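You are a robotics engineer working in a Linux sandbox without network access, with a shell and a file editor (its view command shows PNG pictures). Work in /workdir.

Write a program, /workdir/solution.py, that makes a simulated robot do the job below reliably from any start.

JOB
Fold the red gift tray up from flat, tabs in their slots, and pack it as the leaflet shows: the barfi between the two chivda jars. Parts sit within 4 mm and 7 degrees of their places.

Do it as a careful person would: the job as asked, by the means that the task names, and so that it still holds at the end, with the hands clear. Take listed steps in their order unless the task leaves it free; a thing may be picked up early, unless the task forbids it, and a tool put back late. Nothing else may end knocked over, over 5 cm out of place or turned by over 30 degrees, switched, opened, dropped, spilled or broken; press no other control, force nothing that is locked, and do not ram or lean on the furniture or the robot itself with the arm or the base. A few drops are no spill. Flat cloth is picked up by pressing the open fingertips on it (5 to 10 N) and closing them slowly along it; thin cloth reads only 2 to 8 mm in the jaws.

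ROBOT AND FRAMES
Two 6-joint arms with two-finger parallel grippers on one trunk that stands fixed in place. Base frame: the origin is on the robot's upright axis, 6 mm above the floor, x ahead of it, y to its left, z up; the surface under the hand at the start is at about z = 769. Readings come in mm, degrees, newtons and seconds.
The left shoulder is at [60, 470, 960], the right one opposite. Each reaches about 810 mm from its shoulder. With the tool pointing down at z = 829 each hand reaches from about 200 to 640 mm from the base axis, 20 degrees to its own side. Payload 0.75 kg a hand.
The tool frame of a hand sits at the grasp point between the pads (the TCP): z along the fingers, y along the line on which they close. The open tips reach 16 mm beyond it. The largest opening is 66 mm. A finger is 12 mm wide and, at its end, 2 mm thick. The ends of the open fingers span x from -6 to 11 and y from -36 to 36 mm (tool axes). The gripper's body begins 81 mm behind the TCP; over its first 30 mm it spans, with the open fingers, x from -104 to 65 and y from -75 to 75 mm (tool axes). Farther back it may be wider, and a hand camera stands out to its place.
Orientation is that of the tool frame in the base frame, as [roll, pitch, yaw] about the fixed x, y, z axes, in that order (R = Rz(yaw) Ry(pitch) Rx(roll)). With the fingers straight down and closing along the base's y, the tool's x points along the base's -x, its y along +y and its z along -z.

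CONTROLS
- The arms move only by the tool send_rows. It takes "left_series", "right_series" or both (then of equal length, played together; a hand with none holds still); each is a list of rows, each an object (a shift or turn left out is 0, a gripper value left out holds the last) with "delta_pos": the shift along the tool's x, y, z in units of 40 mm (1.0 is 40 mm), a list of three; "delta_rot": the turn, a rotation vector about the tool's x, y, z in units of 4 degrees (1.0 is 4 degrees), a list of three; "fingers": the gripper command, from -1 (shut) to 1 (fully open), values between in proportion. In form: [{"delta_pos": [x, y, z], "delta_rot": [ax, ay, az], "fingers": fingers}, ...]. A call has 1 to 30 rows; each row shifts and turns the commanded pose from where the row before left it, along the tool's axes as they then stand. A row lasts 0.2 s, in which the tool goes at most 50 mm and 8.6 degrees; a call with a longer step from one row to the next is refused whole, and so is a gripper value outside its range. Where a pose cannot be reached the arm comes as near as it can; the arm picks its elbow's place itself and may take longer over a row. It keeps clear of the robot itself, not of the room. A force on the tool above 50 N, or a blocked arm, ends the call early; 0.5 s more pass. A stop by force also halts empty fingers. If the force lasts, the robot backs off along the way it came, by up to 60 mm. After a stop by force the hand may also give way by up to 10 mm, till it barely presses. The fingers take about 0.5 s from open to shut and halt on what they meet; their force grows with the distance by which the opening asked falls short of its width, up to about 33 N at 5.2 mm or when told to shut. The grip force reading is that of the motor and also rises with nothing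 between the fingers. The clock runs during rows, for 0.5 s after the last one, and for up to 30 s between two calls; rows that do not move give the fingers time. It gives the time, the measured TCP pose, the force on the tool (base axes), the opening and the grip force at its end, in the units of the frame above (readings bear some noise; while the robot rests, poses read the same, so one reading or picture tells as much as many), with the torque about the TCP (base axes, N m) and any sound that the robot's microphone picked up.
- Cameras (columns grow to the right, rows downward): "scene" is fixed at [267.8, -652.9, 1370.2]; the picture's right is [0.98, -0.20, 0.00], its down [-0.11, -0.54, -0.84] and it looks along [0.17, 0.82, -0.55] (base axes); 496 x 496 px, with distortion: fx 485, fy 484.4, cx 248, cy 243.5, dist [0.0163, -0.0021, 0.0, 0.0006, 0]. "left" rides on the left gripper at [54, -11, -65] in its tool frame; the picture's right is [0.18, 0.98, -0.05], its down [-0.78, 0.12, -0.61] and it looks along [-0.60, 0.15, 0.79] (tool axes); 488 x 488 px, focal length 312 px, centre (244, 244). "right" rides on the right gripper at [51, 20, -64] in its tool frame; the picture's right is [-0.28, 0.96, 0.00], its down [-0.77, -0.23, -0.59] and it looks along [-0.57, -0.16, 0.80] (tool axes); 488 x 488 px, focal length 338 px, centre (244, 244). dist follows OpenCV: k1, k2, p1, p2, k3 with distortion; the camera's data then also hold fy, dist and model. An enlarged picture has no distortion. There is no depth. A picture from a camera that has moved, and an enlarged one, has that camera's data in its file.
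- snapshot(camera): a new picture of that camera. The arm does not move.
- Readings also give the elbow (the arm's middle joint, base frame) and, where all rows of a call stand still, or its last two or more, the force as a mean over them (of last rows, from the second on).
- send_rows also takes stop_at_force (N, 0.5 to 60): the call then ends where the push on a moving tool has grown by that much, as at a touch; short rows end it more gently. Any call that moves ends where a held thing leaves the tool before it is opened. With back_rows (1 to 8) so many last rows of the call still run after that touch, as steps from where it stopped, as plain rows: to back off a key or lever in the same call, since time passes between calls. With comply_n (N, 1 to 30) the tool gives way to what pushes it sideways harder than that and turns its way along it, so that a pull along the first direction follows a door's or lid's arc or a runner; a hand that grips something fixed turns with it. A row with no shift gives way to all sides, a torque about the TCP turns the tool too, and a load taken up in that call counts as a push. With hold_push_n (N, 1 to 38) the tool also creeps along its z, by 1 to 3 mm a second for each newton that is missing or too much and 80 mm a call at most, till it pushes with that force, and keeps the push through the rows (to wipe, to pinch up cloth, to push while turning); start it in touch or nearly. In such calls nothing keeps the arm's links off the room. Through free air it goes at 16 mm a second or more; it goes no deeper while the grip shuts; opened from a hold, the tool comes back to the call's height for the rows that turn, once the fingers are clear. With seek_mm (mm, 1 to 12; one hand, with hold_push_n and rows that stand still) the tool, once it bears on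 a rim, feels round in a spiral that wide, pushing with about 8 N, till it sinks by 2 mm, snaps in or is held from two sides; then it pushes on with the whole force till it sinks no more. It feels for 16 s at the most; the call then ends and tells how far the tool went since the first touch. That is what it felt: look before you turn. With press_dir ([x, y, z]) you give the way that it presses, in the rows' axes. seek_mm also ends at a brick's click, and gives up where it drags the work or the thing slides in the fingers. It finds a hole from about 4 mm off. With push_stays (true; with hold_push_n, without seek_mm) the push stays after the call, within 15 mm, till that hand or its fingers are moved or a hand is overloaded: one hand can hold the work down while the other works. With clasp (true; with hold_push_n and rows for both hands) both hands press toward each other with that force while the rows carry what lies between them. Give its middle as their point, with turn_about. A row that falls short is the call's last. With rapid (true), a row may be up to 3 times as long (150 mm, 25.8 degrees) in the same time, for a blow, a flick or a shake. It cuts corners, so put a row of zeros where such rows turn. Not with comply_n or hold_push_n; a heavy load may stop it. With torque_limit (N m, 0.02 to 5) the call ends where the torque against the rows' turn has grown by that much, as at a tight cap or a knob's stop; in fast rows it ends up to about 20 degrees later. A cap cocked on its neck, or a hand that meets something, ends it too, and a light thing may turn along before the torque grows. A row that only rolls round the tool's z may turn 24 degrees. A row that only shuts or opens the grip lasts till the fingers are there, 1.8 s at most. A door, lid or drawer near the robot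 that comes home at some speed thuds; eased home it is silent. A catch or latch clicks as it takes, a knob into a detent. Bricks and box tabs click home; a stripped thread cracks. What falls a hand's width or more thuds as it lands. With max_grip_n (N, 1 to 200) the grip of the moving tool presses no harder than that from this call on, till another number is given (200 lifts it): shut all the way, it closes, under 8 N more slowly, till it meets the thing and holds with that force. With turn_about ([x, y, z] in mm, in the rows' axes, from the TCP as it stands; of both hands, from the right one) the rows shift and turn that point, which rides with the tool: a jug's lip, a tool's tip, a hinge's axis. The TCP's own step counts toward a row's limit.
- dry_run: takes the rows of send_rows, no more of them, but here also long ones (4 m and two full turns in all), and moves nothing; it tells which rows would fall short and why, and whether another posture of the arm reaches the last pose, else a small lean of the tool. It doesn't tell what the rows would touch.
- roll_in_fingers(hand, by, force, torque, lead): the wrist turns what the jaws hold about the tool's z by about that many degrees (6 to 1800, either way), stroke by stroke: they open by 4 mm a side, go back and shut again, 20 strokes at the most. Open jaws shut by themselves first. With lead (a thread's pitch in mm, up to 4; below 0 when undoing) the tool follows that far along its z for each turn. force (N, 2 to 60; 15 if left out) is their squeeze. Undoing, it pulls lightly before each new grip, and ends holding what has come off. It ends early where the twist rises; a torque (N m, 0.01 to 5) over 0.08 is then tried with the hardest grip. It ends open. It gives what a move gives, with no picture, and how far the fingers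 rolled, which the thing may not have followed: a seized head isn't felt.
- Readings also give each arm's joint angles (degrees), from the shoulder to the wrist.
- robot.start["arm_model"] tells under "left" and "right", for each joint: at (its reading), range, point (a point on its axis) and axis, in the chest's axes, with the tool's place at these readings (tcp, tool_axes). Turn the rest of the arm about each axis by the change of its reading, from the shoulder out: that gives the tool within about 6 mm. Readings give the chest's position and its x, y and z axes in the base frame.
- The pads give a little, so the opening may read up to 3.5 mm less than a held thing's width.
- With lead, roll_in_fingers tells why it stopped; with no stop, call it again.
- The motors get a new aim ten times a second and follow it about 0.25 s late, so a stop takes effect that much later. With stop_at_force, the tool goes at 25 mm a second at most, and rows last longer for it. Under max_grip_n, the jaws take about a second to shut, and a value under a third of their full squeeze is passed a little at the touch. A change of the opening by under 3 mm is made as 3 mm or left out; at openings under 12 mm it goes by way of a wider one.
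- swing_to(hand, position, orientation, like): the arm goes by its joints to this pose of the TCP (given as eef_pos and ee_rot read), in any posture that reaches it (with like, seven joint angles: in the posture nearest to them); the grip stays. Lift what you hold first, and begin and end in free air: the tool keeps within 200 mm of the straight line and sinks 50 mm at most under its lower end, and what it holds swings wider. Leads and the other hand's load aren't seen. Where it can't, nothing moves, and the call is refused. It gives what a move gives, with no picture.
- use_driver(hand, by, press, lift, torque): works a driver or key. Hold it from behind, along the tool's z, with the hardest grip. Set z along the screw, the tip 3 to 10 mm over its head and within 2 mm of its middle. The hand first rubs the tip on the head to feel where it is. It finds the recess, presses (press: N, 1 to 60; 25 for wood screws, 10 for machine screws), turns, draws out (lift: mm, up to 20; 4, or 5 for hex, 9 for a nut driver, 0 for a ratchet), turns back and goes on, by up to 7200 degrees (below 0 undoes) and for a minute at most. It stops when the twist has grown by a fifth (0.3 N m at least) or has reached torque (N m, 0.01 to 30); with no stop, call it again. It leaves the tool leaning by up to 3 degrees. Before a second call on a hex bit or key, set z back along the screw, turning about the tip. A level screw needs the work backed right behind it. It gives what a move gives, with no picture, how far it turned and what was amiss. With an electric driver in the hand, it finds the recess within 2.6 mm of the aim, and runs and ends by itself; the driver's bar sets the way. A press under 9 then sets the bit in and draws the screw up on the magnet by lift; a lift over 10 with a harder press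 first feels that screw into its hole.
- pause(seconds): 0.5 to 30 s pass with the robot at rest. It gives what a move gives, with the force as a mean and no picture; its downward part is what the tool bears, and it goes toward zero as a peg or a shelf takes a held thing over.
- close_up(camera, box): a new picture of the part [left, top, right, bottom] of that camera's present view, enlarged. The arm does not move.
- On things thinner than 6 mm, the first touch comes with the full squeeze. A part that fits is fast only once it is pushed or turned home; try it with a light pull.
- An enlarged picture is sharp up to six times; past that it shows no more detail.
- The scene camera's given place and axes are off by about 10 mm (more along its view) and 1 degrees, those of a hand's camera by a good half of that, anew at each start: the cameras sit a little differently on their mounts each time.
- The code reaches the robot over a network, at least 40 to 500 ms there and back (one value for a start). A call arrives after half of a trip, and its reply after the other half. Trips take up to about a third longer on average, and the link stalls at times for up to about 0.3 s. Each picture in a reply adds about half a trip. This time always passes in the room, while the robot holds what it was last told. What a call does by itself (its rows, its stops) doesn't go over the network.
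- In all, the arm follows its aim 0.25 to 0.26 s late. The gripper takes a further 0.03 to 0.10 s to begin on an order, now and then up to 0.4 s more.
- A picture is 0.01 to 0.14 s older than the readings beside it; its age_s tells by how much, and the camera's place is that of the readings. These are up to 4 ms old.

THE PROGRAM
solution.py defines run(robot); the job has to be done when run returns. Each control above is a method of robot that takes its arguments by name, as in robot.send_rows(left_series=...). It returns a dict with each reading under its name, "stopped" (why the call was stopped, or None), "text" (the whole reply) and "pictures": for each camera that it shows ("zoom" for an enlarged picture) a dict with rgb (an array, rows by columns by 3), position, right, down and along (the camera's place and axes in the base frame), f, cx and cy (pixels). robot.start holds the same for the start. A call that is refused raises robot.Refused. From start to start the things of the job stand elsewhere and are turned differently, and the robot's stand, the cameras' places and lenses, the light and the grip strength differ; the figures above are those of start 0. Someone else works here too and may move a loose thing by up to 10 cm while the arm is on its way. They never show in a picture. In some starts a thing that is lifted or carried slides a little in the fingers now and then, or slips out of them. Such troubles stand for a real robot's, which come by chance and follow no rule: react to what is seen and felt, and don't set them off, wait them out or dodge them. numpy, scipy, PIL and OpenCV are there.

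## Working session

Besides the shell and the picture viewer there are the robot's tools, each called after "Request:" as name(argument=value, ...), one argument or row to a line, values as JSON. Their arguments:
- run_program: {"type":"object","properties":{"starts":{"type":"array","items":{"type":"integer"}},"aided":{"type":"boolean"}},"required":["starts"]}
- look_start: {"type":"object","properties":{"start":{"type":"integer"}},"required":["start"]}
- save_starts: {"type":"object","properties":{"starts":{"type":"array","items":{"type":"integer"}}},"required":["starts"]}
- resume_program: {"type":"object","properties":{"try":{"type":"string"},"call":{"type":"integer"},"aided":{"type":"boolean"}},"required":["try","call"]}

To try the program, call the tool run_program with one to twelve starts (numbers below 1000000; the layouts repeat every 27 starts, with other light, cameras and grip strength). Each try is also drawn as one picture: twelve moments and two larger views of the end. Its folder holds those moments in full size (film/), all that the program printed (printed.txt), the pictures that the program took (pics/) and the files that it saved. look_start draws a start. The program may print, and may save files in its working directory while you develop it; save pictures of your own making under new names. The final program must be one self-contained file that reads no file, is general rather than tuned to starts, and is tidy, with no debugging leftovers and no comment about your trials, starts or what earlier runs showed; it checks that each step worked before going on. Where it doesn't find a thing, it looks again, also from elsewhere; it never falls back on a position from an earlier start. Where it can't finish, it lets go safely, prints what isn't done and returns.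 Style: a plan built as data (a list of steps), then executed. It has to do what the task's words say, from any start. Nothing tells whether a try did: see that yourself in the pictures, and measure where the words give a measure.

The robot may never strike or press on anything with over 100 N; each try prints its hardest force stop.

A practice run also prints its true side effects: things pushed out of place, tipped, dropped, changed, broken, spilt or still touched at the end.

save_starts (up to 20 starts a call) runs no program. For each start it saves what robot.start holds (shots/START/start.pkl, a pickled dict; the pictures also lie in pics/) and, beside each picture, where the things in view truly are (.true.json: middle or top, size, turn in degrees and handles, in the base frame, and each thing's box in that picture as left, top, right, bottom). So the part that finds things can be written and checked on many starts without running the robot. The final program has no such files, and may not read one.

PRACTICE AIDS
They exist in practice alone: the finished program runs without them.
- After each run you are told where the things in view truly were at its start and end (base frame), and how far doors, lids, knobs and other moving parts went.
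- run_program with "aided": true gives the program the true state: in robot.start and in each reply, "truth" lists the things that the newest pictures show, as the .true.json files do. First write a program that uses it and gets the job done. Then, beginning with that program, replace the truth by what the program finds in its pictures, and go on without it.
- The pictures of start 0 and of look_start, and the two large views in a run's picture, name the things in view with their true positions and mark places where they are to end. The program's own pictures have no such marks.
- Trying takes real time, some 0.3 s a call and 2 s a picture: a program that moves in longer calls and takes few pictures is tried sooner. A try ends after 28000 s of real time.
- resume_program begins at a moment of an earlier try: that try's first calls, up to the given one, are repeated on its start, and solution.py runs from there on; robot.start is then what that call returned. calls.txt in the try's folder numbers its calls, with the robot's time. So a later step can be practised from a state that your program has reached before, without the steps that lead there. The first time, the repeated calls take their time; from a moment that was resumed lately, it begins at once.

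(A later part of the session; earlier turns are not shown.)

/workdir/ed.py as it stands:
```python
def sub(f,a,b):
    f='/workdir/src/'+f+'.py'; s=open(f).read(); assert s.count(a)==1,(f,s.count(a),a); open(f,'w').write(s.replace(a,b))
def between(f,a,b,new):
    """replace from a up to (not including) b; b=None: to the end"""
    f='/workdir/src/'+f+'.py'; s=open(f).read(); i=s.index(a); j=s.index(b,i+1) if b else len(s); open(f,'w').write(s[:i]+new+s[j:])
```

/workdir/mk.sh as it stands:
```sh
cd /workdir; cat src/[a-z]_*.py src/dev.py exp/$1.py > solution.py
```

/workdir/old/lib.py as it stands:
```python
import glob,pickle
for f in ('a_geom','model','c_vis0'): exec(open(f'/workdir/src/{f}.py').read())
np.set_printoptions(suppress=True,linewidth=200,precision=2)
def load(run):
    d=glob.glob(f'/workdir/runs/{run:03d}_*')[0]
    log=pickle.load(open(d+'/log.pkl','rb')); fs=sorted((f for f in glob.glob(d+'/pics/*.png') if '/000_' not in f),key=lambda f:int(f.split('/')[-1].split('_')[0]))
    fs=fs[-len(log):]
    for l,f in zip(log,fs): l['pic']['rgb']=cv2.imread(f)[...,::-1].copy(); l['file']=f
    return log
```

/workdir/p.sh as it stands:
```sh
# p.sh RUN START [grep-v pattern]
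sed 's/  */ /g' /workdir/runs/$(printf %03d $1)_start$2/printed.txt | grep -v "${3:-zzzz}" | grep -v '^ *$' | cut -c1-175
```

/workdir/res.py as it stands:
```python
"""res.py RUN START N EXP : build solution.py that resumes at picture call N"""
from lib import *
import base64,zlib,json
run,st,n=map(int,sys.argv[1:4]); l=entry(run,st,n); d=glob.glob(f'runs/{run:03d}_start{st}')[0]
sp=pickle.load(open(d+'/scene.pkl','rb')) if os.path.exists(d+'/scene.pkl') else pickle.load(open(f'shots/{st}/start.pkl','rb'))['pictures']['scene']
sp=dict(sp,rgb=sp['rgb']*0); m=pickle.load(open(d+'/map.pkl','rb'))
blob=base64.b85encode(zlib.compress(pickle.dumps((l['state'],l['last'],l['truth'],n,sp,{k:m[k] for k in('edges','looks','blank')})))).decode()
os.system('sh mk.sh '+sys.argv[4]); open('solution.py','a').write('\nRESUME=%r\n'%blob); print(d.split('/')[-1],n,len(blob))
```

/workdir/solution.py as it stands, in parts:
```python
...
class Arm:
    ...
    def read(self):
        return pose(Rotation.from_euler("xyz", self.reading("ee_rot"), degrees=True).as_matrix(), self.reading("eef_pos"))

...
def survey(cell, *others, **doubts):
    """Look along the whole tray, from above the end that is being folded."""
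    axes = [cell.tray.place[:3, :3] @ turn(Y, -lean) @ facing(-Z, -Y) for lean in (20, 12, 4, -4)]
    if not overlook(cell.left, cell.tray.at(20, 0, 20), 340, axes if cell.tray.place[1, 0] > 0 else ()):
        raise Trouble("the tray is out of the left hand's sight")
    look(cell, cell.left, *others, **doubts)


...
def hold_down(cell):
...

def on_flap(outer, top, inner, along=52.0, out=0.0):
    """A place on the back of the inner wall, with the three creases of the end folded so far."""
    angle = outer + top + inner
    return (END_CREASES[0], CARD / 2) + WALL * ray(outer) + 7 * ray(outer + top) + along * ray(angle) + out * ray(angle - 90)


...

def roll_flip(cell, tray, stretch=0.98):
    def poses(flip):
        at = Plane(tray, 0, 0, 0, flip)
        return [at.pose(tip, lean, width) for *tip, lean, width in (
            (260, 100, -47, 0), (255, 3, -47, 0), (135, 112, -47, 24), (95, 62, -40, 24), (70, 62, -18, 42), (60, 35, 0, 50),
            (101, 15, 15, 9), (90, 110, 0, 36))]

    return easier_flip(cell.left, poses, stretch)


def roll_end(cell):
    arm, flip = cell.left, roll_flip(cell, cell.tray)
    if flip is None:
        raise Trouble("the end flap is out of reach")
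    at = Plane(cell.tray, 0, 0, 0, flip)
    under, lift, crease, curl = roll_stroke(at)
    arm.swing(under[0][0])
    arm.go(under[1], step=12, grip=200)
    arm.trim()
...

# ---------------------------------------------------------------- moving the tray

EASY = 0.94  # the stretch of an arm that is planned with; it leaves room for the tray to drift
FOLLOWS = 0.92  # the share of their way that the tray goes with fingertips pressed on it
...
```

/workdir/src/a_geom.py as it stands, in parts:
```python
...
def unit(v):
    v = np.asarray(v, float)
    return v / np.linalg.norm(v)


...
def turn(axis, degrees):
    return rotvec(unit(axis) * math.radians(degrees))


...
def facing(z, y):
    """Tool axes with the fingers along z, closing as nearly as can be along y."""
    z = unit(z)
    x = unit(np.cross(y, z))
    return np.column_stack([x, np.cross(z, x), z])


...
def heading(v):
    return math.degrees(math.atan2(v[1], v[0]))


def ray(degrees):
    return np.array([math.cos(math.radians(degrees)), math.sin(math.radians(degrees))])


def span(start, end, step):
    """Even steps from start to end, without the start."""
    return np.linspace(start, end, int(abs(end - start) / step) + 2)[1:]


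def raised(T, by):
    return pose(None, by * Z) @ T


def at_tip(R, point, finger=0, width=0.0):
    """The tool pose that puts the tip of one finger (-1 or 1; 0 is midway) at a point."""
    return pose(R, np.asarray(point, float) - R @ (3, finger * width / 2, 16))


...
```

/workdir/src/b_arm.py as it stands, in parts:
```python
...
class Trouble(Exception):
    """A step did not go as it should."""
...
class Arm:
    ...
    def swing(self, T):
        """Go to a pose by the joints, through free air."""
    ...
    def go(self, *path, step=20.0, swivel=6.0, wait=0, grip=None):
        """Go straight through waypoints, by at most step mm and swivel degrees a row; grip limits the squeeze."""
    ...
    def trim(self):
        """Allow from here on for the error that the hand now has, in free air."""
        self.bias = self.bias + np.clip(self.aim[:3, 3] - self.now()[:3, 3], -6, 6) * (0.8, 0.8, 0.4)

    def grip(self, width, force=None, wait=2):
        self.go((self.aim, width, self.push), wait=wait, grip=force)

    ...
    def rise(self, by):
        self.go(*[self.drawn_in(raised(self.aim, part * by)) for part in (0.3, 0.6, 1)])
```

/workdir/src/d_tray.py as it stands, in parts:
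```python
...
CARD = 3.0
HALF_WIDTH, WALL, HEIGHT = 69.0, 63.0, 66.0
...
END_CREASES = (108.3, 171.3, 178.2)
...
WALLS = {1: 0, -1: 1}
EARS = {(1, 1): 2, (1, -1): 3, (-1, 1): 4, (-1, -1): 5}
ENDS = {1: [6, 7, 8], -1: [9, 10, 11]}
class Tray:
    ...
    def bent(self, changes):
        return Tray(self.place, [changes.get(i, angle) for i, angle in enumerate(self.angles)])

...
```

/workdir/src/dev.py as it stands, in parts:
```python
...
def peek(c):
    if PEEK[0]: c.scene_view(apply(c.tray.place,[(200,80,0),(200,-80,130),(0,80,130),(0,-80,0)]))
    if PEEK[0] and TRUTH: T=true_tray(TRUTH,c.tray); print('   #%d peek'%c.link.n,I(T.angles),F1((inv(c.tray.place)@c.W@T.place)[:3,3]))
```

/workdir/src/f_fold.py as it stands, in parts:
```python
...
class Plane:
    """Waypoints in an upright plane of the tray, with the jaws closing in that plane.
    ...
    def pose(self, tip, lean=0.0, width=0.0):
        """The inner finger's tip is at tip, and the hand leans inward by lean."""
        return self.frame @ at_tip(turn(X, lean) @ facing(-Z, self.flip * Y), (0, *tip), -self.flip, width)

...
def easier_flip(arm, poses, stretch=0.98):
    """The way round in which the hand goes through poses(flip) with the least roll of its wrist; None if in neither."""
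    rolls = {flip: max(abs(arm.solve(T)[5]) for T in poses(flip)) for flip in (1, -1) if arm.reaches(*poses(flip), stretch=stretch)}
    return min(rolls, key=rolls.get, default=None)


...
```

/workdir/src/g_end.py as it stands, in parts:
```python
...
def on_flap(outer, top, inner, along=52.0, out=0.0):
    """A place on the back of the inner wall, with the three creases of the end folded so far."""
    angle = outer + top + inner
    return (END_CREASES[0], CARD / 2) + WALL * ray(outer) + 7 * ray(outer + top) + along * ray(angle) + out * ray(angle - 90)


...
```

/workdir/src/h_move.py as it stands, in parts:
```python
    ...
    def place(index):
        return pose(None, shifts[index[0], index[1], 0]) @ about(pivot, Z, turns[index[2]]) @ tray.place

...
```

```bash
cd /workdir && sh p.sh 48 2; sh p.sh 24 '*' | tail -22
```

```text
 #226 l trial tips 100.5 1.2 21.7 / 108.9 1.2 21.8 err 0.1 1.1 -0.3 F -11 0 13 w 8.4 16.9
 #227 peek 83 83 90 90 -8 -5 90 60 119 0 0 0 -1.5 1.8 0.0
 #228 l trial tips 100.7 1.2 21.5 / 109.1 1.2 21.8 err 0.2 1.1 -0.2 F -11 -2 14 w 8.4 17.1
 #229 peek 83 83 90 90 -8 -5 90 62 118 0 0 0 -1.5 1.8 0.0
 #230 l trial tips 100.5 1.3 21.4 / 109.1 1.2 21.8 err 0.2 1.2 -0.1 F -11 -2 16 w 8.6 17.0
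 #231 peek 83 83 90 90 -8 -5 90 63 117 0 0 0 -1.5 1.8 0.0
 #232 l trial tips 100.6 1.3 21.2 / 109.2 1.2 21.7 err 0.3 1.2 -0.2 F -10 -3 19 w 8.6 17.7
 #233 peek 84 84 90 90 -8 -5 90 64 116 0 0 0 -1.5 1.8 0.0
 #234 l trial tips 100.6 1.3 21.1 / 109.4 1.3 21.8 err 0.4 1.2 -0.1 F -10 -4 19 w 8.8 18.5
 #235 peek 84 84 90 90 -8 -5 90 66 114 0 0 0 -1.5 1.8 0.0
 #236 l trial tips 100.7 1.2 21.0 / 109.5 1.2 21.7 err 0.4 1.2 -0.1 F -10 -3 21 w 8.8 18.4
 #237 peek 84 84 90 90 -8 -5 90 66 114 0 0 0 -1.5 1.8 0.0
 #238 l trial tips 100.7 1.2 21.0 / 109.5 1.2 21.7 err 0.4 1.2 0.0 F -11 -4 21 w 8.8 18.7
 #239 peek 84 84 90 90 -8 -5 90 66 114 0 0 0 -1.5 1.8 0.0
 #240 l trial tips 100.7 1.2 21.0 / 109.5 1.2 21.7 err 0.4 1.2 0.0 F -11 -3 21 w 8.8 19.2
 #241 peek 84 84 90 90 -8 -5 90 66 114 0 0 0 -1.5 1.8 0.0
 #242 l trial tips 100.7 1.2 21.0 / 109.5 1.2 21.7 err 0.4 1.2 0.0 F -11 -5 22 w 8.8 18.5
 #243 peek 84 84 90 90 -8 -5 90 66 114 0 0 0 -1.5 1.8 0.0
 #244 l trial tips 100.6 1.3 20.9 / 109.3 1.2 21.6 err 0.3 1.2 -0.1 F -11 -4 21 w 8.8 18.5
 #245 peek 84 84 90 90 -8 -5 90 66 114 0 0 0 -1.5 1.8 0.0
 #246 l trial tips 100.6 1.3 20.9 / 109.3 1.2 21.6 err 0.3 1.2 0.0 F -11 -3 23 w 8.8 18.6
 #247 peek 84 84 90 90 -8 -5 90 66 114 0 0 0 -1.5 1.8 0.0
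 #248 l trial tips 100.6 1.3 20.8 / 109.3 1.2 21.5 err 0.3 1.2 -0.1 F -11 -3 24 w 8.8 18.3
 #249 peek 84 84 90 90 -8 -5 90 67 113 0 0 0 -1.5 1.8 0.0
 #250 l trial tips 100.6 1.3 20.8 / 109.3 1.2 21.5 err 0.3 1.2 0.0 F -11 -3 22 w 8.8 18.8
 #251 peek 84 84 90 90 -8 -5 90 67 113 0 0 0 -1.5 1.8 0.0
 #252 l trial tips 100.5 1.3 20.8 / 109.4 1.2 21.5 err 0.3 1.2 0.0 F -10 -3 22 w 9.0 18.5
 #253 peek 84 84 90 90 -8 -5 90 67 113 0 0 0 -1.5 1.8 0.0
soft t411 tips [-101.9 1.6 25.5] [-110.2 1.6 25.5] err [-0.6 1.5 0.5] F [-4. -2. 3.] w 8.3 14.0 | [394 111 753] y-86 t0 bw=83 fw=83 lbe=90 lfe=90 liw=120 low=90 lwt=59 rfe=-10
slide t412 tips [-101.5 1.4 24.8] [-109.9 1.3 24.8] err [-0.2 1.3 2.8] F [-3. -4. 15.] w 8.4 14.5 | [394 111 753] y-86 t0 bw=83 fw=83 lbe=90 lfe=90 liw=119 low=90 lwt=59 rfe=-
slide t415 tips [-101.1 1.7 23. ] [-109.7 1.7 22.9] err [0.1 1.6 5. ] F [-3. -3. 27.] w 8.6 13.8 | [394 111 753] y-86 t0 bw=83 fw=83 lbe=90 lfe=90 liw=118 low=90 lwt=60 rfe=-1
slide t417 tips [-101.4 2.2 16.4] [-110.3 2.2 16.4] err [-0.5 2.1 2.4] F [-2. -2. 26.] w 8.9 13.0 | [394 111 753] y-86 t0 bw=83 fw=83 lbe=89 lfe=89 liw=117 low=90 lwt=61 rfe=-
slide t419 tips [-101.5 2.2 10.3] [-110.4 2.1 10.2] err [-0.5 2. 0.3] F [ 0. 1. 27.] w 8.9 12.8 | [394 111 753] y-86 t0 bw=83 fw=83 lbe=89 lfe=89 liw=116 low=90 lwt=63 rfe=-10
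hard t421 tips [-101.5 1.4 9.5] [-109.7 1.4 9.5] err [-0.2 1.3 -0.7] F [-3. -1. 6.] w 8.2 33.5 | [394 111 753] y-86 t0 bw=83 fw=83 lbe=89 lfe=89 liw=116 low=90 lwt=63 rfe=-10
tilt t423 tips [-101.9 1.6 8.8] [-110.5 1.5 9.6] err [-0.7 1.5 -0.7] F [-7. -4. 5.] w 8.6 32.4 | [394 111 753] y-86 t0 bw=83 fw=83 lbe=90 lfe=90 liw=111 low=90 lwt=68 rfe=-10
tilt t424 tips [-101. 3.8 12.1] [-111.1 3.7 13.7] err [-0.8 3.7 3.4] F [-11. -7. 11.] w 10.3 32.7 | [395 111 755] y-86 t1 bw=83 fw=83 lbe=90 lfe=90 liw=106 low=90 lwt=73 rfe=-
EXTRA {'heard': 'click, click'}
tilt t426 tips [-100.6 5.3 11.6] [-115.1 5.2 15.3] err [-2.7 5.2 4.3] F [-13. -8. 13.] w 14.9 32.9 | [396 111 756] y-87 t1 bw=84 fw=84 lbe=90 lfe=90 liw=100 low=90 lwt=79 rfe=
tilt t428 tips [-100.2 6.4 9.4] [-119.7 6.2 16.2] err [-4.9 6.3 4. ] F [-13. -8. 12.] w 20.6 33.0 | [397 110 756] y-87 t1 bw=84 fw=84 lbe=90 lfe=90 liw=100 low=90 lwt=80 rfe=-
```

```bash
cd /workdir && python3 - <<'E'
from ed import *
old=open('runs/043_start2/solution.py').read()
a=old[old.index('def on_flap'):old.index('def roll_flip')]; b=old[old.index('def roll_end'):old.index('\n\n# ---------------------------------------------------------------- moving')]
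between('g_end','def on_flap','def roll_flip',a); between('g_end','def roll_end',None,b)
E
cat > exp/e7.py <<'E'
def trial(c):
    survey(c); hold_down(c); roll_end(c)
E
python3 res.py 41 2 183 e7
```

```text
041_start2 183 56200
```

Request:
resume_program(
  try="041_start2",
  call=183,
  aided=true,
)

```text
start 2: the program ran to its end; ended at 384 s after 29 calls; force stops 0; side effects: gift right side is still touched; picture: runs/049_start2/film.png
truly, at the start (base frame, mm): gift tray middle [487.0, 83.0, 810.0], turned -110.0 degrees; barfi pack middle [656.0, -256.0, 835.0], turned 7.0 degrees; chivda jar middle [461.0, -238.0, 844.0], turned -94.0 degrees; chivda jar middle [546.0, -239.0, 844.0], turned -97.0 degrees; gift tray right front ear middle [348.0, -12.0, 810.0], turned to 0.0 degrees (shut 90.0, open 0.0); gift tray front wall middle [392.0, 117.0, 810.0], turned to 0.0 degrees (shut 90.0, open 0.0); gift tray right outer wall middle [440.0, -49.0, 810.0], turned to 0.0 degrees (shut 90.0, open 0.0); gift tray right wall top middle [428.0, -82.0, 810.0], turned to 0.0 degrees (shut 90.0, open 0.0); gift tray right inner wall middle [417.0, -114.0, 810.0], turned to 0.0 degrees (shut 90.0, open 0.0); snack board middle [562.0, -249.0, 813.0], turned -99.0 degrees; gift tray left front ear middle [439.0, 244.0, 810.0], turned to 0.0 degrees (shut 90.0, open 0.0); gift tray right back ear middle [535.0, -79.0, 810.0], turned to 0.0 degrees (shut 90.0, open 0.0); gift tray back wall middle [582.0, 49.0, 810.0], turned to 0.0 degrees (shut 90.0, open 0.0); gift tray left outer wall middle [534.0, 215.0, 810.0], turned to 0.0 degrees (shut 90.0, open 0.0); gift tray left wall top middle [546.0, 248.0, 810.0], turned to 0.0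 degrees (shut 90.0, open 0.0); gift tray left back ear middle [626.0, 178.0, 810.0], turned to 0.0 degrees (shut 90.0, open 0.0)
truly, at the end (base frame, mm): gift tray middle [396.0, 250.0, 810.0], turned -110.0 degrees; barfi pack middle [656.0, -256.0, 835.0], turned 7.0 degrees; chivda jar middle [461.0, -238.0, 844.0], turned -94.0 degrees; chivda jar middle [546.0, -239.0, 844.0], turned -97.0 degrees; gift tray right outer wall middle [349.0, 118.0, 810.0], turned to -0.0 degrees (shut 90.0, open 0.0); gift tray right wall top middle [337.0, 85.0, 810.0], turned to 0.2 degrees (shut 90.0, open 0.0); gift tray right back ear middle [423.0, 95.0, 839.0], turned to -5.0 degrees (shut 90.0, open 0.0); gift tray right front ear middle [276.0, 149.0, 838.0], turned to -7.8 degrees (shut 90.0, open 0.0); gift tray right inner wall middle [325.0, 53.0, 810.0], turned to -0.1 degrees (shut 90.0, open 0.0); gift tray front wall middle [326.0, 275.0, 841.0], turned to 78.4 degrees (shut 90.0, open 0.0); gift tray back wall middle [467.0, 224.0, 841.0], turned to 78.4 degrees (shut 90.0, open 0.0); gift tray left front ear middle [368.0, 404.0, 838.0], turned to -8.8 degrees (shut 90.0, open 0.0); gift tray left back ear middle [516.0, 351.0, 839.0], turned to -5.5 degrees (shut 90.0, open 0.0); gift tray left outer wall middle [444.0, 381.0, 810.0], turned to -0.0 degrees (shut 90.0, open 0.0); gift tray left inner wall middle [462.0, 430.0, 839.0], turned to 53.2 degrees (shut 90.0, open 0.0); gift tray left wall top middle [456.0, 414.0, 810.0], turned to 10.5 degrees (shut 90.0, open 0.0)
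truly, parts that move: gift tray right front ear turns from 90 (shut) to 0 (open) degrees: 0 at the start, -7.8 to 0 on the way, -7.8 at the end; gift tray front wall turns from 90 (shut) to 0 (open) degrees: 0 at the start, 0 to 81 on the way, 78.4 at the end; gift tray right outer wall turns from 90 (shut) to 0 (open) degrees: 0 at the start, 0 to 3.3 on the way, -0 at the end; gift tray right wall top turns from 90 (shut) to 0 (open) degrees: 0 at the start, 0 to 0.2 on the way, 0.2 at the end; gift tray right inner wall turns from 90 (shut) to 0 (open) degrees: 0 at the start, -0.1 to 0 on the way, -0.1 at the end; gift tray left front ear turns from 90 (shut) to 0 (open) degrees: 0 at the start, -8.8 to 0 on the way, -8.8 at the end; gift tray right back ear turns from 90 (shut) to 0 (open) degrees: 0 at the start, -5.1 to 0 on the way, -5 at the end; gift tray back wall turns from 90 (shut) to 0 (open) degrees: 0 at the start, 0 to 79.8 on the way, 78.4 at the end
```

```bash
cd /workdir && sh p.sh 49 2
```

```text
#185 t334 look l at 393 256 71 | 82 79 -8 -5 -8 -5 0 0 15 0 0 1 | ex 0.99 || err 0.8 -1.1 0.0 -0.2 | 81 80 -8 -5 -8 -5 0 0 12 0 0 0
 #187 r hold_down tips -122.5 -27.7 21.3 / -122.5 22.3 20.9 err -0.5 -2.6 1.0 F -14 2 2 w 50.0 0.1
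 #188 r hold_down tips -122.4 -25.7 8.4 / -122.3 24.1 8.0 err -0.4 -0.7 2.0 F 8 -2 26 w 49.8 0.1
 #190 l roll_end tips 254.8 0.5 14.3 / 254.8 0.5 14.3 err -0.1 0.5 0.1 F 0 0 3 w 0.0 22.5
 #191 l roll_end tips 234.5 0.1 2.9 / 234.5 0.1 2.9 err 3.4 0.2 0.0 F 9 -9 -4 w 0.0 22.7
 #193 l roll_end tips 135.0 -0.6 113.3 / 169.2 -0.0 76.9 err 5.6 -0.2 0.3 F 9 -8 -3 w 50.0 0.8
 #194 peek 78 79 -9 -8 -8 -5 10 26 59 3 0 0 -0.8 1.1 6.0
 #196 l roll_end tips 61.6 1.2 36.9 / 109.3 1.1 37.9 err -1.2 1.1 -1.5 F 1 -2 4 w 47.7 0.1
 #197 peek 78 78 -9 -6 -8 -5 0 11 53 0 0 0 -0.5 0.2 0.0
 #198 l roll_end tips 91.0 2.5 22.6 / 91.0 2.5 22.6 err -1.2 2.3 -4.4 F -1 -2 4 w 0.0 22.9
 #199 peek 78 78 -9 -6 -8 -5 0 11 53 0 0 0 -0.5 0.2 0.0
 #200 l roll_end tips 104.1 4.2 15.1 / 104.1 4.2 15.1 err -1.3 4.0 -7.1 F 1 1 2 w 0.0 23.2
 #201 l roll_end tips 104.2 6.2 14.3 / 104.2 6.2 14.3 err -1.2 5.8 -7.6 F 1 3 1 w 0.0 23.4
 #202 l roll_end tips 103.8 6.8 13.5 / 103.8 6.8 13.5 err -1.7 6.4 -8.0 F 2 8 1 w 0.0 23.6
 #203 l roll_end tips 104.1 3.7 15.1 / 104.1 3.7 15.1 err -1.5 3.5 -5.9 F 2 7 1 w 0.0 23.3
 #204 l roll_end tips 102.7 3.2 14.6 / 102.7 3.2 14.6 err -3.0 2.9 -6.1 F 2 8 1 w 0.0 22.7
 #205 l roll_end tips 89.1 -0.1 10.4 / 121.5 -0.0 25.7 err -0.7 -0.2 -2.7 F 2 3 -1 w 35.9 0.2
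 #206 l roll_end tips 101.0 -1.1 96.0 / 101.0 -1.1 96.0 err -1.0 -1.0 1.0 F 1 -3 -3 w 0.0 25.6
 #207 peek 78 78 -9 -6 -8 -5 0 11 53 0 0 0 -0.8 1.1 0.0
 #208 l roll_end tips 100.4 9.5 50.1 / 100.4 9.5 50.1 err -1.6 8.8 -17.1 F 0 -1 4 w 0.0 25.5
 #209 l roll_end tips 101.0 -1.0 130.6 / 101.0 -1.0 130.6 err -1.0 -1.1 0.6 F 1 1 -5 w 0.0 25.6
 #210 l grip tips 67.8 -2.6 133.2 / 133.7 -2.3 133.2 err -1.2 -2.4 3.2 F 0 -6 -1 w 65.9 0.1
#212 t384 look l at 393 256 71 | 87 87 90 90 -8 -5 90 90 90 0 0 1 | ex 0.50 || err 0.8 -1.1 0.0 -0.2 | 78 78 -9 -6 -8 -5 0 10 53 0 0 0
FAIL Trouble('the tray is not as expected') [('trial', 1261), ('roll_end', 1077), ('survey', 816), ('look', 1223), ('look', 807)]
```

```bash
cd /workdir && cat >> src/g_end.py <<'E'


def seat_stroke(tray, side, flip):
    """The waypoints in which the tabs of a rolled end are brought home.

    One fingertip stands the end up from outside and the other pins its ridge. The first then steps over the ridge and
    tucks the inner wall in, while the pin presses it down."""
    def tips(pin, walker, lean, press=0.0):
        step = np.subtract(pin, walker)
        across = unit((step[0], side * math.sqrt(60 ** 2 - step @ step), step[1]))
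        down = turn(Y, -lean) @ -Z
        R = facing(down - (down @ across) * across, flip * across)
        return tray.place @ at_tip(R, (pin[0], 28 * side, pin[1]), flip, 60), 60, press * tray.place[:3, :3] @ (-0.08, 0, -1)

    stand = [tips((152, 140), (166, 120), -15), tips((152, 76), (166, 38), -15), tips((146, 76), (158, 39), -15),
             tips((128, 82), (140, 52), -10), tips((103, 80), (115, 57), 0)]
    pin = [tips((103, 71), (115, 55), 0), tips((103, 70), (115, 55), 0, 18)]
    over = [tips((103, 70), walker, 0, 18) for walker in ((121, 60), (117, 78), (84, 78), (70, 68))]
    tuck = [tips((102, 68), (97, 66) + 31 * ray(a) + 1.5 * ray(a - 90), (a - 190) / 7, 18 + (a - 190) / 7) for a in span(190, 270, 8)]
    home = [tips((102, 66), (94 + more, 35), 12, 30 + 1.2 * more) for more in (2, 4, 6, 8, 10)]
    return stand, pin, over, tuck, home
E
cat > exp/e7.py <<'E'
def trial(c):
    arm=c.left
    for side in (-1,1):
        flip=easier_flip(arm,lambda f:[w[0] for part in seat_stroke(c.tray,side,f) for w in part]); print(side,flip)
        if flip: break
    stand,pin,over,tuck,home=seat_stroke(c.tray,side,flip)
    arm.rise(50); arm.grip(60); arm.swing(stand[0][0]); arm.go(stand[1]); arm.trim()
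    arm.go(*stand[2:],step=8); peek(c)
    arm.go(*pin,step=4,wait=1); peek(c)
    arm.go(*over,step=5,swivel=4); peek(c)
    arm.go(*tuck,step=4,swivel=3); peek(c)
    for w in home:
        if c.link.clicks>=2: break
        arm.go(w,wait=1); peek(c)
    arm.go(raised(arm.aim,8)); arm.rise(70); peek(c)
E
python3 res.py 43 2 233 e7
```

```text
043_start2 233 57380
```

Request:
resume_program(
  try="043_start2",
  call=233,
  aided=true,
)

```text
start 2: the program ran to its end; ended at 463 s after 25 calls; force stops 0; side effects: gift right side is still touched; picture: runs/050_start2/film.png
truly, at the start (base frame, mm): gift tray middle [487.0, 83.0, 810.0], turned -110.0 degrees; barfi pack middle [656.0, -256.0, 835.0], turned 7.0 degrees; chivda jar middle [461.0, -238.0, 844.0], turned -94.0 degrees; chivda jar middle [546.0, -239.0, 844.0], turned -97.0 degrees; gift tray right front ear middle [348.0, -12.0, 810.0], turned to 0.0 degrees (shut 90.0, open 0.0); gift tray front wall middle [392.0, 117.0, 810.0], turned to 0.0 degrees (shut 90.0, open 0.0); gift tray right outer wall middle [440.0, -49.0, 810.0], turned to 0.0 degrees (shut 90.0, open 0.0); gift tray right wall top middle [428.0, -82.0, 810.0], turned to 0.0 degrees (shut 90.0, open 0.0); gift tray right inner wall middle [417.0, -114.0, 810.0], turned to 0.0 degrees (shut 90.0, open 0.0); snack board middle [562.0, -249.0, 813.0], turned -99.0 degrees; gift tray left front ear middle [439.0, 244.0, 810.0], turned to 0.0 degrees (shut 90.0, open 0.0); gift tray right back ear middle [535.0, -79.0, 810.0], turned to 0.0 degrees (shut 90.0, open 0.0); gift tray back wall middle [582.0, 49.0, 810.0], turned to 0.0 degrees (shut 90.0, open 0.0); gift tray left outer wall middle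 [534.0, 215.0, 810.0], turned to 0.0 degrees (shut 90.0, open 0.0); gift tray left wall top middle [546.0, 248.0, 810.0], turned to 0.0 degrees (shut 90.0, open 0.0); gift tray left back ear middle [626.0, 178.0, 810.0], turned to 0.0 degrees (shut 90.0, open 0.0)
truly, at the end (base frame, mm): gift tray middle [392.0, 252.0, 810.0], turned -109.0 degrees; barfi pack middle [656.0, -256.0, 835.0], turned 7.0 degrees; chivda jar middle [461.0, -238.0, 844.0], turned -94.0 degrees; chivda jar middle [546.0, -239.0, 844.0], turned -97.0 degrees; gift tray right outer wall middle [347.0, 120.0, 810.0], turned to -0.0 degrees (shut 90.0, open 0.0); gift tray right wall top middle [335.0, 87.0, 810.0], turned to 0.2 degrees (shut 90.0, open 0.0); gift tray right front ear middle [274.0, 149.0, 839.0], turned to -7.8 degrees (shut 90.0, open 0.0); gift tray right back ear middle [421.0, 99.0, 839.0], turned to -4.9 degrees (shut 90.0, open 0.0); gift tray left inner wall middle [431.0, 365.0, 876.0], turned to 72.0 degrees (shut 90.0, open 0.0); gift tray right inner wall middle [324.0, 54.0, 810.0], turned to -0.1 degrees (shut 90.0, open 0.0); gift tray left wall top middle [440.0, 393.0, 862.0], turned to 37.2 degrees (shut 90.0, open 0.0); gift tray left front ear middle [387.0, 370.0, 844.0], turned to 80.0 degrees (shut 90.0, open 0.0); gift tray left back ear middle [469.0, 342.0, 845.0], turned to 79.5 degrees (shut 90.0, open 0.0); gift tray left outer wall middle [434.0, 374.0, 834.0], turned to 50.5 degrees (shut 90.0, open 0.0); gift tray front wall middle [322.0, 276.0, 841.0], turned to 81.0 degrees (shut 90.0, open 0.0); gift tray back wall middle [462.0, 228.0, 841.0], turned to 80.3 degrees (shut 90.0, open 0.0)
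truly, parts that move: gift tray right front ear turns from 90 (shut) to 0 (open) degrees: 0 at the start, -7.8 to 0 on the way, -7.8 at the end; gift tray front wall turns from 90 (shut) to 0 (open) degrees: 0 at the start, 0 to 83.8 on the way, 81 at the end; gift tray right outer wall turns from 90 (shut) to 0 (open) degrees: 0 at the start, 0 to 0.2 on the way, -0 at the end; gift tray right wall top turns from 90 (shut) to 0 (open) degrees: 0 at the start, 0 to 0.2 on the way, 0.2 at the end; gift tray right inner wall turns from 90 (shut) to 0 (open) degrees: 0 at the start, -0.1 to 0 on the way, -0.1 at the end; gift tray left front ear turns from 90 (shut) to 0 (open) degrees: 0 at the start, 0 to 91.6 on the way, 80 at the end; gift tray right back ear turns from 90 (shut) to 0 (open) degrees: 0 at the start, -4.9 to 0 on the way, -4.9 at the end; gift tray back wall turns from 90 (shut) to 0 (open) degrees: 0 at the start, 0 to 83.8 on the way, 80.3 at the end
```

```bash
cd /workdir && sh p.sh 50 2
```

```text
-1 -1
 #234 l rise tips 101.4 1.7 144.5 / 101.4 1.7 144.5 err -0.6 1.7 -0.5 F 0 0 -5 w 0.0 23.0
 #235 l grip tips 71.8 1.4 145.4 / 131.6 1.8 145.5 err -0.3 1.6 0.4 F 1 -2 -4 w 59.8 0.1
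 #237 l trial tips 152.2 -26.6 74.6 / 166.3 17.7 37.0 err 0.2 1.4 -1.1 F 1 -1 4 w 59.8 0.1
 #238 l trial tips 105.2 -29.0 79.7 / 116.9 24.9 56.7 err 2.1 -1.0 -0.3 F 2 2 -5 w 59.8 0.2
 #239 peek 78 78 89 89 -8 -5 87 37 70 0 0 0 -2.1 0.5 0.0
 #240 l trial tips 103.4 -28.6 68.5 / 115.5 27.2 53.9 err 0.4 -1.2 -1.3 F 2 3 12 w 59.0 0.1
 #241 peek 78 78 92 92 -8 -5 89 40 70 0 0 0 -2.1 0.5 0.0
 #242 l trial tips 102.2 -29.1 68.5 / 68.8 21.3 66.4 err -1.0 -0.9 -1.6 F 3 -12 7 w 60.5 2.0
 #243 peek 78 78 91 91 -8 -5 89 46 66 0 0 0 -2.5 1.4 0.0
 #244 l trial tips 76.3 -21.8 60.3 / 69.6 27.5 29.0 err -25.0 5.8 -6.6 F -11 -5 13 w 58.8 0.0
 #245 peek 80 80 89 89 -8 -5 89 39 107 0 0 0 -2.5 1.4 0.0
 #246 l trial tips 75.7 -22.2 54.4 / 69.9 28.1 25.7 err -25.4 5.2 -10.2 F -9 2 17 w 58.2 0.0
 #247 peek 80 80 89 89 -8 -5 89 40 107 0 0 0 -2.5 1.4 0.0
 #248 l trial tips 74.1 -22.1 55.3 / 69.6 27.9 26.3 err -27.2 5.1 -9.5 F -13 -13 11 w 58.0 0.0
 #249 peek 80 81 89 89 -8 -5 89 41 106 0 0 0 -2.5 1.4 0.0
 #250 l trial tips 72.8 -20.8 55.3 / 70.2 29.2 26.5 err -28.6 6.3 -9.4 F -15 -13 10 w 57.8 0.0
 #251 peek 80 81 89 89 -8 -5 89 42 106 0 0 0 -1.5 1.8 0.0
 #252 l trial tips 73.1 -21.0 54.9 / 72.0 28.7 26.1 err -28.5 5.9 -9.8 F -15 -14 14 w 57.5 0.0
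 #253 peek 81 81 89 89 -8 -5 89 42 108 0 0 0 -1.9 2.7 0.0
 #254 l trial tips 73.2 -19.6 54.0 / 73.6 30.3 25.3 err -28.7 7.4 -10.7 F -16 -14 13 w 57.5 0.1
 #255 peek 81 81 89 89 -8 -5 89 44 109 0 0 0 -0.7 5.3 0.0
 #256 l trial tips 83.5 -30.8 79.6 / 86.8 19.5 47.9 err -17.3 -3.1 5.2 F -8 2 -4 w 59.6 0.1
 #257 l rise tips 102.8 -28.2 145.0 / 105.0 23.0 114.1 err 0.7 -0.3 1.0 F 0 1 -5 w 59.8 0.0
 #258 peek 81 80 80 80 -8 -5 50 37 72 0 0 0 -1.0 6.2 0.0
```

```bash
cd /workdir && python3 - <<'E'
from ed import *
between('g_end','def on_flap',None,'''def on_flap(outer, top, inner, along, out=0.0):
    """A place on the back of the inner wall, with the three creases of the end folded so far."""
    angle = outer + top + inner
    return (END_CREASES[0], CARD / 2) + WALL * ray(outer) + 7 * ray(outer + top) + along * ray(angle) + out * ray(angle - 90)


def roll_stroke(at):
    """The waypoints in which the fingers get under the end flap, lift it, curl it over the ears and squeeze it double."""
    def astride(outer, angle, height, press=0.0, squeeze=0.0):
        tip = on_flap(outer, 0.3 * (angle - outer), 0.7 * (angle - outer), 33, 1.5)
        across = (END_CREASES[0], CARD / 2) + height * ray(outer) + 1.5 * ray(outer - 90) - tip
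        return at(tip, max(-47, heading(across), 0.6 * (angle - 272)), np.linalg.norm(across), press, squeeze)

    under = [at((260, 100), -47), at((255, 14), -47), at((255, 3), -47), at((231, 3), -47, 0, 2)]
    lift = [at(on_flap(0, 0, a, 52 - a / 5), -47) for a in span(0, 40, 4)]
    lift += [at(on_flap(a, 10, 30, 44 - a / 6), -47, min(36, a)) for a in span(0, 64, 4)]
    curl = [astride(*row) for row in ((76, 135, 60), (83, 160, 46), (86, 180, 36), (88, 200, 31, 4))]
    squeeze = [astride(90, a, 30 + (a - 200) / 25, 14, 7) for a in span(200, 270, 10)]
    return under, lift, curl, squeeze


def seat_stroke(tray, flip, side, height=35.0):
    """The waypoints in which one fingertip keeps the inner wall tucked in, while the other climbs onto the wall's top."""
    def tips(outer, lean, push=(4, 0, 0)):
        inner = np.array([100 - 0.45 * lean, 0, height])
        across = np.multiply(outer, (1, side, 1)) - inner
        width, down = np.linalg.norm(across), turn(Y, -lean) @ -Z
        R = facing(down - (down @ across) * across / width ** 2, flip * across)
        return tray.place @ at_tip(R, inner, -flip, width), width, tray.place[:3, :3] @ push

    climb = [tips((150, 0, height), 0), tips((141, 36, 45), 6), tips((122, 44, 68), 10), tips((114, 43, 77), 12), tips((103, 44, 77), 12)]
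    return climb, [tips((102, 50, 67), 12, (5 + more / 2, 0, -26 - more)) for more in (0, 6, 12, 16)]


def roll_way(cell, tray, stretch=0.98):
    """The way round in which the left hand can close the end, and the side to which it then turns; None if there is none."""
    def poses(flip):
        at = Plane(tray, 0, 0, 0, flip)
        rolling = (260, 100, -47, 0), (255, 3, -47, 0), (135, 100, -47, 36), (70, 70, -42, 52), (100, 35, 0, 9)
        return [at.pose(tip, lean, width) for *tip, lean, width in rolling] + [w[0] for w in seat_stroke(tray, flip, side)[0][1::3]]

    for side in (-1, 1):
        flip = easier_flip(cell.left, poses, stretch)
        if flip:
            return flip, side
    return None


def roll_end(cell):
    arm, way = cell.left, roll_way(cell, cell.tray)
    if way is None:
        raise Trouble("the end flap is out of reach")
    under, lift, curl, squeeze = roll_stroke(Plane(cell.tray, 0, 0, 0, way[0]))
    arm.swing(under[0][0])
    arm.go(under[1], step=12, grip=200)
    arm.trim()
    arm.go(*under[2:], step=4)
    arm.go(*lift)
    peek(cell)
    arm.go(*curl, step=5, swivel=3)
    peek(cell)
    clicks = cell.link.clicks
    arm.go(*squeeze, step=2, swivel=2, wait=3)
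    peek(cell)
    climb, presses = seat_stroke(cell.tray, *way, np.clip(arm.tip(-way[0])[2] - cell.table, 32, 42))
    arm.go(*climb, step=6, swivel=5)
    peek(cell)
    for press in presses:
        arm.go(press, swivel=2, wait=2)
        peek(cell)
        if cell.link.clicks >= clicks + 2:
            break
    arm.go(raised(arm.aim, 2) @ pose(None, -3 * Z))
    arm.go(pose(None, cell.tray.place[:3, :3] @ (-14, 0, 8)) @ arm.aim)
    arm.rise(70)
    before = cell.tray
    cell.tray = before.bent(dict.fromkeys(ENDS[1] + [EARS[1, 1], EARS[1, -1]], 90) | dict.fromkeys(WALLS.values(), 87))
    survey(cell, before)
''')
sub('h_move','roll_flip','roll_way')
E
cat > exp/e7.py <<'E'
def trial(c):
    print(roll_way(c,c.tray)); roll_end(c)
E
python3 res.py 43 2 208 e7
```

```text
043_start2 208 57160
```

Request:
resume_program(
  try="043_start2",
  call=208,
  aided=true,
)

```text
start 2: the program ran to its end; ended at 424 s after 24 calls; force stops 0; side effects: gift right side is still touched; picture: runs/051_start2/film.png
truly, at the start (base frame, mm): gift tray middle [487.0, 83.0, 810.0], turned -110.0 degrees; barfi pack middle [656.0, -256.0, 835.0], turned 7.0 degrees; chivda jar middle [461.0, -238.0, 844.0], turned -94.0 degrees; chivda jar middle [546.0, -239.0, 844.0], turned -97.0 degrees; gift tray right front ear middle [348.0, -12.0, 810.0], turned to 0.0 degrees (shut 90.0, open 0.0); gift tray front wall middle [392.0, 117.0, 810.0], turned to 0.0 degrees (shut 90.0, open 0.0); gift tray right outer wall middle [440.0, -49.0, 810.0], turned to 0.0 degrees (shut 90.0, open 0.0); gift tray right wall top middle [428.0, -82.0, 810.0], turned to 0.0 degrees (shut 90.0, open 0.0); gift tray right inner wall middle [417.0, -114.0, 810.0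], turned to 0.0 degrees (shut 90.0, open 0.0); snack board middle [562.0, -249.0, 813.0], turned -99.0 degrees; gift tray left front ear middle [439.0, 244.0, 810.0], turned to 0.0 degrees (shut 90.0, open 0.0); gift tray right back ear middle [535.0, -79.0, 810.0], turned to 0.0 degrees (shut 90.0, open 0.0); gift tray back wall middle [582.0, 49.0, 810.0], turned to 0.0 degrees (shut 90.0, open 0.0); gift tray left outer wall middle [534.0, 215.0, 810.0], turned to 0.0 degrees (shut 90.0, open 0.0); gift tray left wall top middle [546.0, 248.0, 810.0], turned to 0.0 degrees (shut 90.0, open 0.0); gift tray left back ear middle [626.0, 178.0, 810.0], turned to 0.0 degrees (shut 90.0, open 0.0)
truly, at the end (base frame, mm): gift tray middle [398.0, 250.0, 810.0], turned -110.0 degrees; barfi pack middle [656.0, -256.0, 835.0], turned 7.0 degrees; chivda jar middle [461.0, -238.0, 844.0], turned -94.0 degrees; chivda jar middle [546.0, -239.0, 844.0], turned -97.0 degrees; gift tray right outer wall middle [349.0, 118.0, 810.0], turned to -0.0 degrees (shut 90.0, open 0.0); gift tray right wall top middle [337.0, 86.0, 810.0], turned to 0.2 degrees (shut 90.0, open 0.0); gift tray right front ear middle [278.0, 150.0, 839.0], turned to -7.8 degrees (shut 90.0, open 0.0); gift tray right back ear middle [423.0, 95.0, 839.0], turned to -4.9 degrees (shut 90.0, open 0.0); gift tray right inner wall middle [325.0, 54.0, 810.0], turned to -0.1 degrees (shut 90.0, open 0.0); gift tray front wall middle [329.0, 275.0, 841.0], turned to 81.0 degrees (shut 90.0, open 0.0); gift tray back wall middle [468.0, 224.0, 841.0], turned to 80.3 degrees (shut 90.0, open 0.0); gift tray left inner wall middle [441.0, 365.0, 881.0], turned to 72.0 degrees (shut 90.0, open 0.0); gift tray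 left wall top middle [451.0, 389.0, 862.0], turned to 27.1 degrees (shut 90.0, open 0.0); gift tray left front ear middle [396.0, 368.0, 844.0], turned to 80.0 degrees (shut 90.0, open 0.0); gift tray left back ear middle [478.0, 338.0, 845.0], turned to 79.5 degrees (shut 90.0, open 0.0); gift tray left outer wall middle [443.0, 370.0, 834.0], turned to 50.5 degrees (shut 90.0, open 0.0)
truly, parts that move: gift tray right front ear turns from 90 (shut) to 0 (open) degrees: 0 at the start, -7.8 to 0 on the way, -7.8 at the end; gift tray front wall turns from 90 (shut) to 0 (open) degrees: 0 at the start, 0 to 90 on the way, 81 at the end; gift tray right outer wall turns from 90 (shut) to 0 (open) degrees: 0 at the start, 0 to 0.4 on the way, -0 at the end; gift tray right wall top turns from 90 (shut) to 0 (open) degrees: 0 at the start, 0 to 0.2 on the way, 0.2 at the end; gift tray right inner wall turns from 90 (shut) to 0 (open) degrees: 0 at the start, -0.1 to 0 on the way, -0.1 at the end; gift tray left front ear turns from 90 (shut) to 0 (open) degrees: 0 at the start, -7.8 to 133.9 on the way, 80 at the end; gift tray right back ear turns from 90 (shut) to 0 (open) degrees: 0 at the start, -4.9 to 0 on the way, -4.9 at the end; gift tray back wall turns from 90 (shut) to 0 (open) degrees: 0 at the start, 0 to 90 on the way, 80.3 at the end
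```

```bash
cd /workdir && sh p.sh 51 2
```

```text
(1, -1)
 #210 l roll_end tips 254.3 1.0 13.5 / 254.3 1.0 13.5 err -0.6 1.0 -0.6 F 2 -2 3 w 0.0 25.9
 #211 l roll_end tips 233.6 -0.1 2.7 / 233.6 -0.1 2.7 err 2.6 -0.0 -0.3 F 9 -10 -4 w 0.0 25.5
 #212 l roll_end tips 132.9 -0.7 97.2 / 157.6 -0.5 70.9 err 3.1 -0.6 0.1 F 7 -8 -2 w 36.1 0.1
 #213 peek 76 75 81 81 -8 -5 62 9 33 0 0 0 -1.4 1.6 0.0
 #214 l roll_end tips 78.8 -2.5 61.5 / 115.1 -2.4 33.2 err 3.8 -2.3 1.0 F 5 -8 1 w 46.0 0.6
 #215 peek 76 75 92 92 -8 -5 91 15 95 0 0 0 -1.4 1.6 0.0
 #216 l roll_end tips 85.6 -2.8 51.1 / 109.1 -2.7 50.2 err -7.9 -2.4 15.2 F -2 6 29 w 23.5 28.8
 #217 peek 78 78 90 90 -8 -5 90 22 112 0 0 0 -1.4 1.6 0.0
 #218 l roll_end tips 80.4 -1.4 45.3 / 88.3 -46.3 81.5 err -14.1 -1.5 3.9 F -14 -2 2 w 58.2 0.5
 #219 peek 80 80 90 90 -8 -5 90 27 117 0 0 0 -1.0 0.7 0.0
 #220 l roll_end tips 76.7 12.1 25.3 / 85.3 -40.4 48.4 err -16.8 10.2 -17.2 F -12 6 5 w 58.0 0.1
 #221 peek 81 81 90 90 -8 -5 90 38 117 0 0 0 -1.0 0.7 0.0
 #222 l roll_end tips 80.5 15.2 21.5 / 88.8 -37.8 43.5 err -13.3 12.8 -21.4 F -14 3 5 w 58.0 0.1
 #223 peek 82 82 90 90 -8 -5 90 45 116 0 0 0 -1.0 0.7 0.0
 #224 l roll_end tips 83.4 18.5 17.6 / 91.4 -35.0 38.8 err -10.7 15.6 -25.8 F -15 0 4 w 58.0 0.1
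 #225 peek 82 82 90 90 -8 -5 90 49 122 0 0 0 -1.0 0.7 0.0
 #226 l roll_end tips 86.9 19.5 16.7 / 95.0 -34.4 37.7 err -7.3 16.3 -26.8 F -14 -1 6 w 58.4 1.0
 #227 peek 83 83 90 90 -8 -5 90 57 122 0 0 0 -1.0 0.7 0.0
 #228 l roll_end tips 88.1 0.5 46.3 / 95.0 -51.1 71.9 err -5.7 -1.3 0.0 F -3 0 -3 w 58.0 0.0
 #229 l roll_end tips 80.1 0.3 54.8 / 87.9 -51.0 80.8 err 0.5 -1.5 0.6 F 0 0 -4 w 58.0 0.1
 #230 l rise tips 80.0 0.4 123.9 / 87.3 -51.2 149.4 err 0.2 -1.6 -0.4 F 0 1 -6 w 58.0 0.1
#232 t424 look l at 402 271 70 | 81 81 91 88 -4 -4 68 90 90 0 0 1 | ex 0.74 || err 16.9 -2.6 0.0 -0.8 | 81 80 80 80 -8 -5 50 27 72 0 0 0
```

```bash
cd /workdir && cat > exp/e7.py <<'E'
def trial(c):
    arm=c.left; at=Plane(c.tray,0,0,0,1)
    arm.go(at((96,22),0,30),at((90,26),0,40),at((92,37),0,45),step=4); peek(c)
    climb, presses = seat_stroke(c.tray, 1,-1, 36)
    arm.go(*climb, step=6, swivel=5); peek(c)
    for press in presses:
        arm.go(press, swivel=2, wait=3); peek(c)
        if c.link.clicks >= 2: break
E
python3 res.py 43 2 225 e7
```

```text
043_start2 225 57383
```

Request:
resume_program(
  try="043_start2",
  call=225,
  aided=true,
)

```text
start 2: the program ran to its end; ended at 437 s after 12 calls; force stops 0; side effects: gift right side is still touched; gift left roll is still touched; gift left inner is still touched; picture: runs/052_start2/film.png
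truly, at the start (base frame, mm): gift tray middle [487.0, 83.0, 810.0], turned -110.0 degrees; barfi pack middle [656.0, -256.0, 835.0], turned 7.0 degrees; chivda jar middle [461.0, -238.0, 844.0], turned -94.0 degrees; chivda jar middle [546.0, -239.0, 844.0], turned -97.0 degrees; gift tray right front ear middle [348.0, -12.0, 810.0], turned to 0.0 degrees (shut 90.0, open 0.0); gift tray front wall middle [392.0, 117.0, 810.0], turned to 0.0 degrees (shut 90.0, open 0.0); gift tray right outer wall middle [440.0, -49.0, 810.0], turned to 0.0 degrees (shut 90.0, open 0.0); gift tray right wall top middle [428.0, -82.0, 810.0], turned to 0.0 degrees (shut 90.0, open 0.0); gift tray right inner wall middle [417.0, -114.0, 810.0], turned to 0.0 degrees (shut 90.0, open 0.0); snack board middle [562.0, -249.0, 813.0], turned -99.0 degrees; gift tray left front ear middle [439.0, 244.0, 810.0], turned to 0.0 degrees (shut 90.0, open 0.0); gift tray right back ear middle [535.0, -79.0, 810.0], turned to 0.0 degrees (shut 90.0, open 0.0); gift tray back wall middle [582.0, 49.0, 810.0], turned to 0.0 degrees (shut 90.0, open 0.0); gift tray left outer wall middle [534.0, 215.0, 810.0], turned to 0.0 degrees (shut 90.0, open 0.0); gift tray left wall top middle [546.0, 248.0, 810.0], turned to 0.0 degrees (shut 90.0, open 0.0); gift tray left back ear middle [626.0, 178.0, 810.0], turned to 0.0 degrees (shut 90.0, open 0.0)
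truly, at the end (base frame, mm): gift tray middle [398.0, 249.0, 810.0], turned -110.0 degrees; barfi pack middle [656.0, -256.0, 835.0], turned 7.0 degrees; chivda jar middle [461.0, -238.0, 844.0], turned -94.0 degrees; chivda jar middle [546.0, -239.0, 844.0], turned -97.0 degrees; gift tray left wall top middle [435.0, 347.0, 874.0], turned to 69.8 degrees (shut 90.0, open 0.0); gift tray right outer wall middle [349.0, 118.0, 810.0], turned to -0.0 degrees (shut 90.0, open 0.0); gift tray left inner wall middle [433.0, 343.0, 844.0], turned to 108.2 degrees (shut 90.0, open 0.0); gift tray left outer wall middle [436.0, 350.0, 841.0], turned to 89.8 degrees (shut 90.0, open 0.0); gift tray left back ear middle [473.0, 333.0, 843.0], turned to 89.6 degrees (shut 90.0, open 0.0); gift tray right wall top middle [337.0, 85.0, 810.0], turned to 0.2 degrees (shut 90.0, open 0.0); gift tray left front ear middle [396.0, 362.0, 843.0], turned to 89.6 degrees (shut 90.0, open 0.0); gift tray right front ear middle [279.0, 148.0, 839.0], turned to -7.8 degrees (shut 90.0, open 0.0); gift tray right back ear middle [420.0, 95.0, 839.0], turned to -4.9 degrees (shut 90.0, open 0.0); gift tray right inner wall middle [325.0, 53.0, 810.0], turned to -0.1 degrees (shut 90.0, open 0.0); gift tray back wall middle [466.0, 224.0, 841.0], turned to 83.8 degrees (shut 90.0, open 0.0); gift tray front wall middle [330.0, 274.0, 841.0], turned to 83.8 degrees (shut 90.0, open 0.0)
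truly, parts that move: gift tray right front ear turns from 90 (shut) to 0 (open) degrees: 0 at the start, -7.8 to 0 on the way, -7.8 at the end; gift tray front wall turns from 90 (shut) to 0 (open) degrees: 0 at the start, 0 to 83.8 on the way, 83.8 at the end; gift tray right outer wall turns from 90 (shut) to 0 (open) degrees: 0 at the start, 0 to 4.2 on the way, -0 at the end; gift tray right wall top turns from 90 (shut) to 0 (open) degrees: 0 at the start, 0 to 0.2 on the way, 0.2 at the end; gift tray right inner wall turns from 90 (shut) to 0 (open) degrees: 0 at the start, -0.1 to 0 on the way, -0.1 at the end; gift tray left front ear turns from 90 (shut) to 0 (open) degrees: 0 at the start, 0 to 90 on the way, 89.6 at the end; gift tray right back ear turns from 90 (shut) to 0 (open) degrees: 0 at the start, -4.9 to 0 on the way, -4.9 at the end; gift tray back wall turns from 90 (shut) to 0 (open) degrees: 0 at the start, 0 to 83.8 on the way, 83.8 at the end
```

```bash
cd /workdir && sh p.sh 52 2
```

```text
 #226 l trial tips 87.4 1.1 36.2 / 131.1 0.6 36.0 err -5.2 0.8 -0.9 F -3 0 -7 w 43.7 1.3
 #227 peek 83 83 90 90 -8 -5 90 46 120 4 0 0 -2.5 1.4 8.0
 #228 l trial tips 93.8 1.4 35.3 / 102.5 -41.8 75.7 err -0.7 1.8 -1.0 F -7 -6 -2 w 59.8 0.7
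 #229 peek 83 83 90 90 -8 -5 90 59 120 0 0 0 -1.5 1.8 0.0
 #230 l trial tips 92.8 5.8 34.9 / 102.1 -45.0 65.8 err -0.9 5.1 -1.0 F -5 18 24 w 60.1 0.8
 #231 peek 84 84 90 90 -8 -5 90 70 108 0 0 0 -1.8 -0.5 0.0
 #232 l trial tips 92.9 5.9 34.7 / 102.1 -45.0 65.6 err -0.8 5.1 -1.2 F -8 14 27 w 60.3 2.2
 #233 peek 84 84 90 90 -8 -5 90 70 108 0 0 0 -1.8 -0.5 0.0
 #234 l trial tips 93.0 6.5 34.4 / 102.2 -45.1 65.4 err -0.6 5.3 -1.4 F -13 12 33 w 60.9 4.6
 #235 peek 84 84 90 90 -8 -5 90 70 108 0 0 0 -1.8 -0.5 0.0
 #236 l trial tips 93.3 6.4 34.4 / 102.3 -45.2 65.4 err -0.5 5.2 -1.4 F -14 11 36 w 60.9 3.8
 #237 peek 84 84 90 90 -8 -5 90 70 108 0 0 0 -1.8 -0.5 0.0
```

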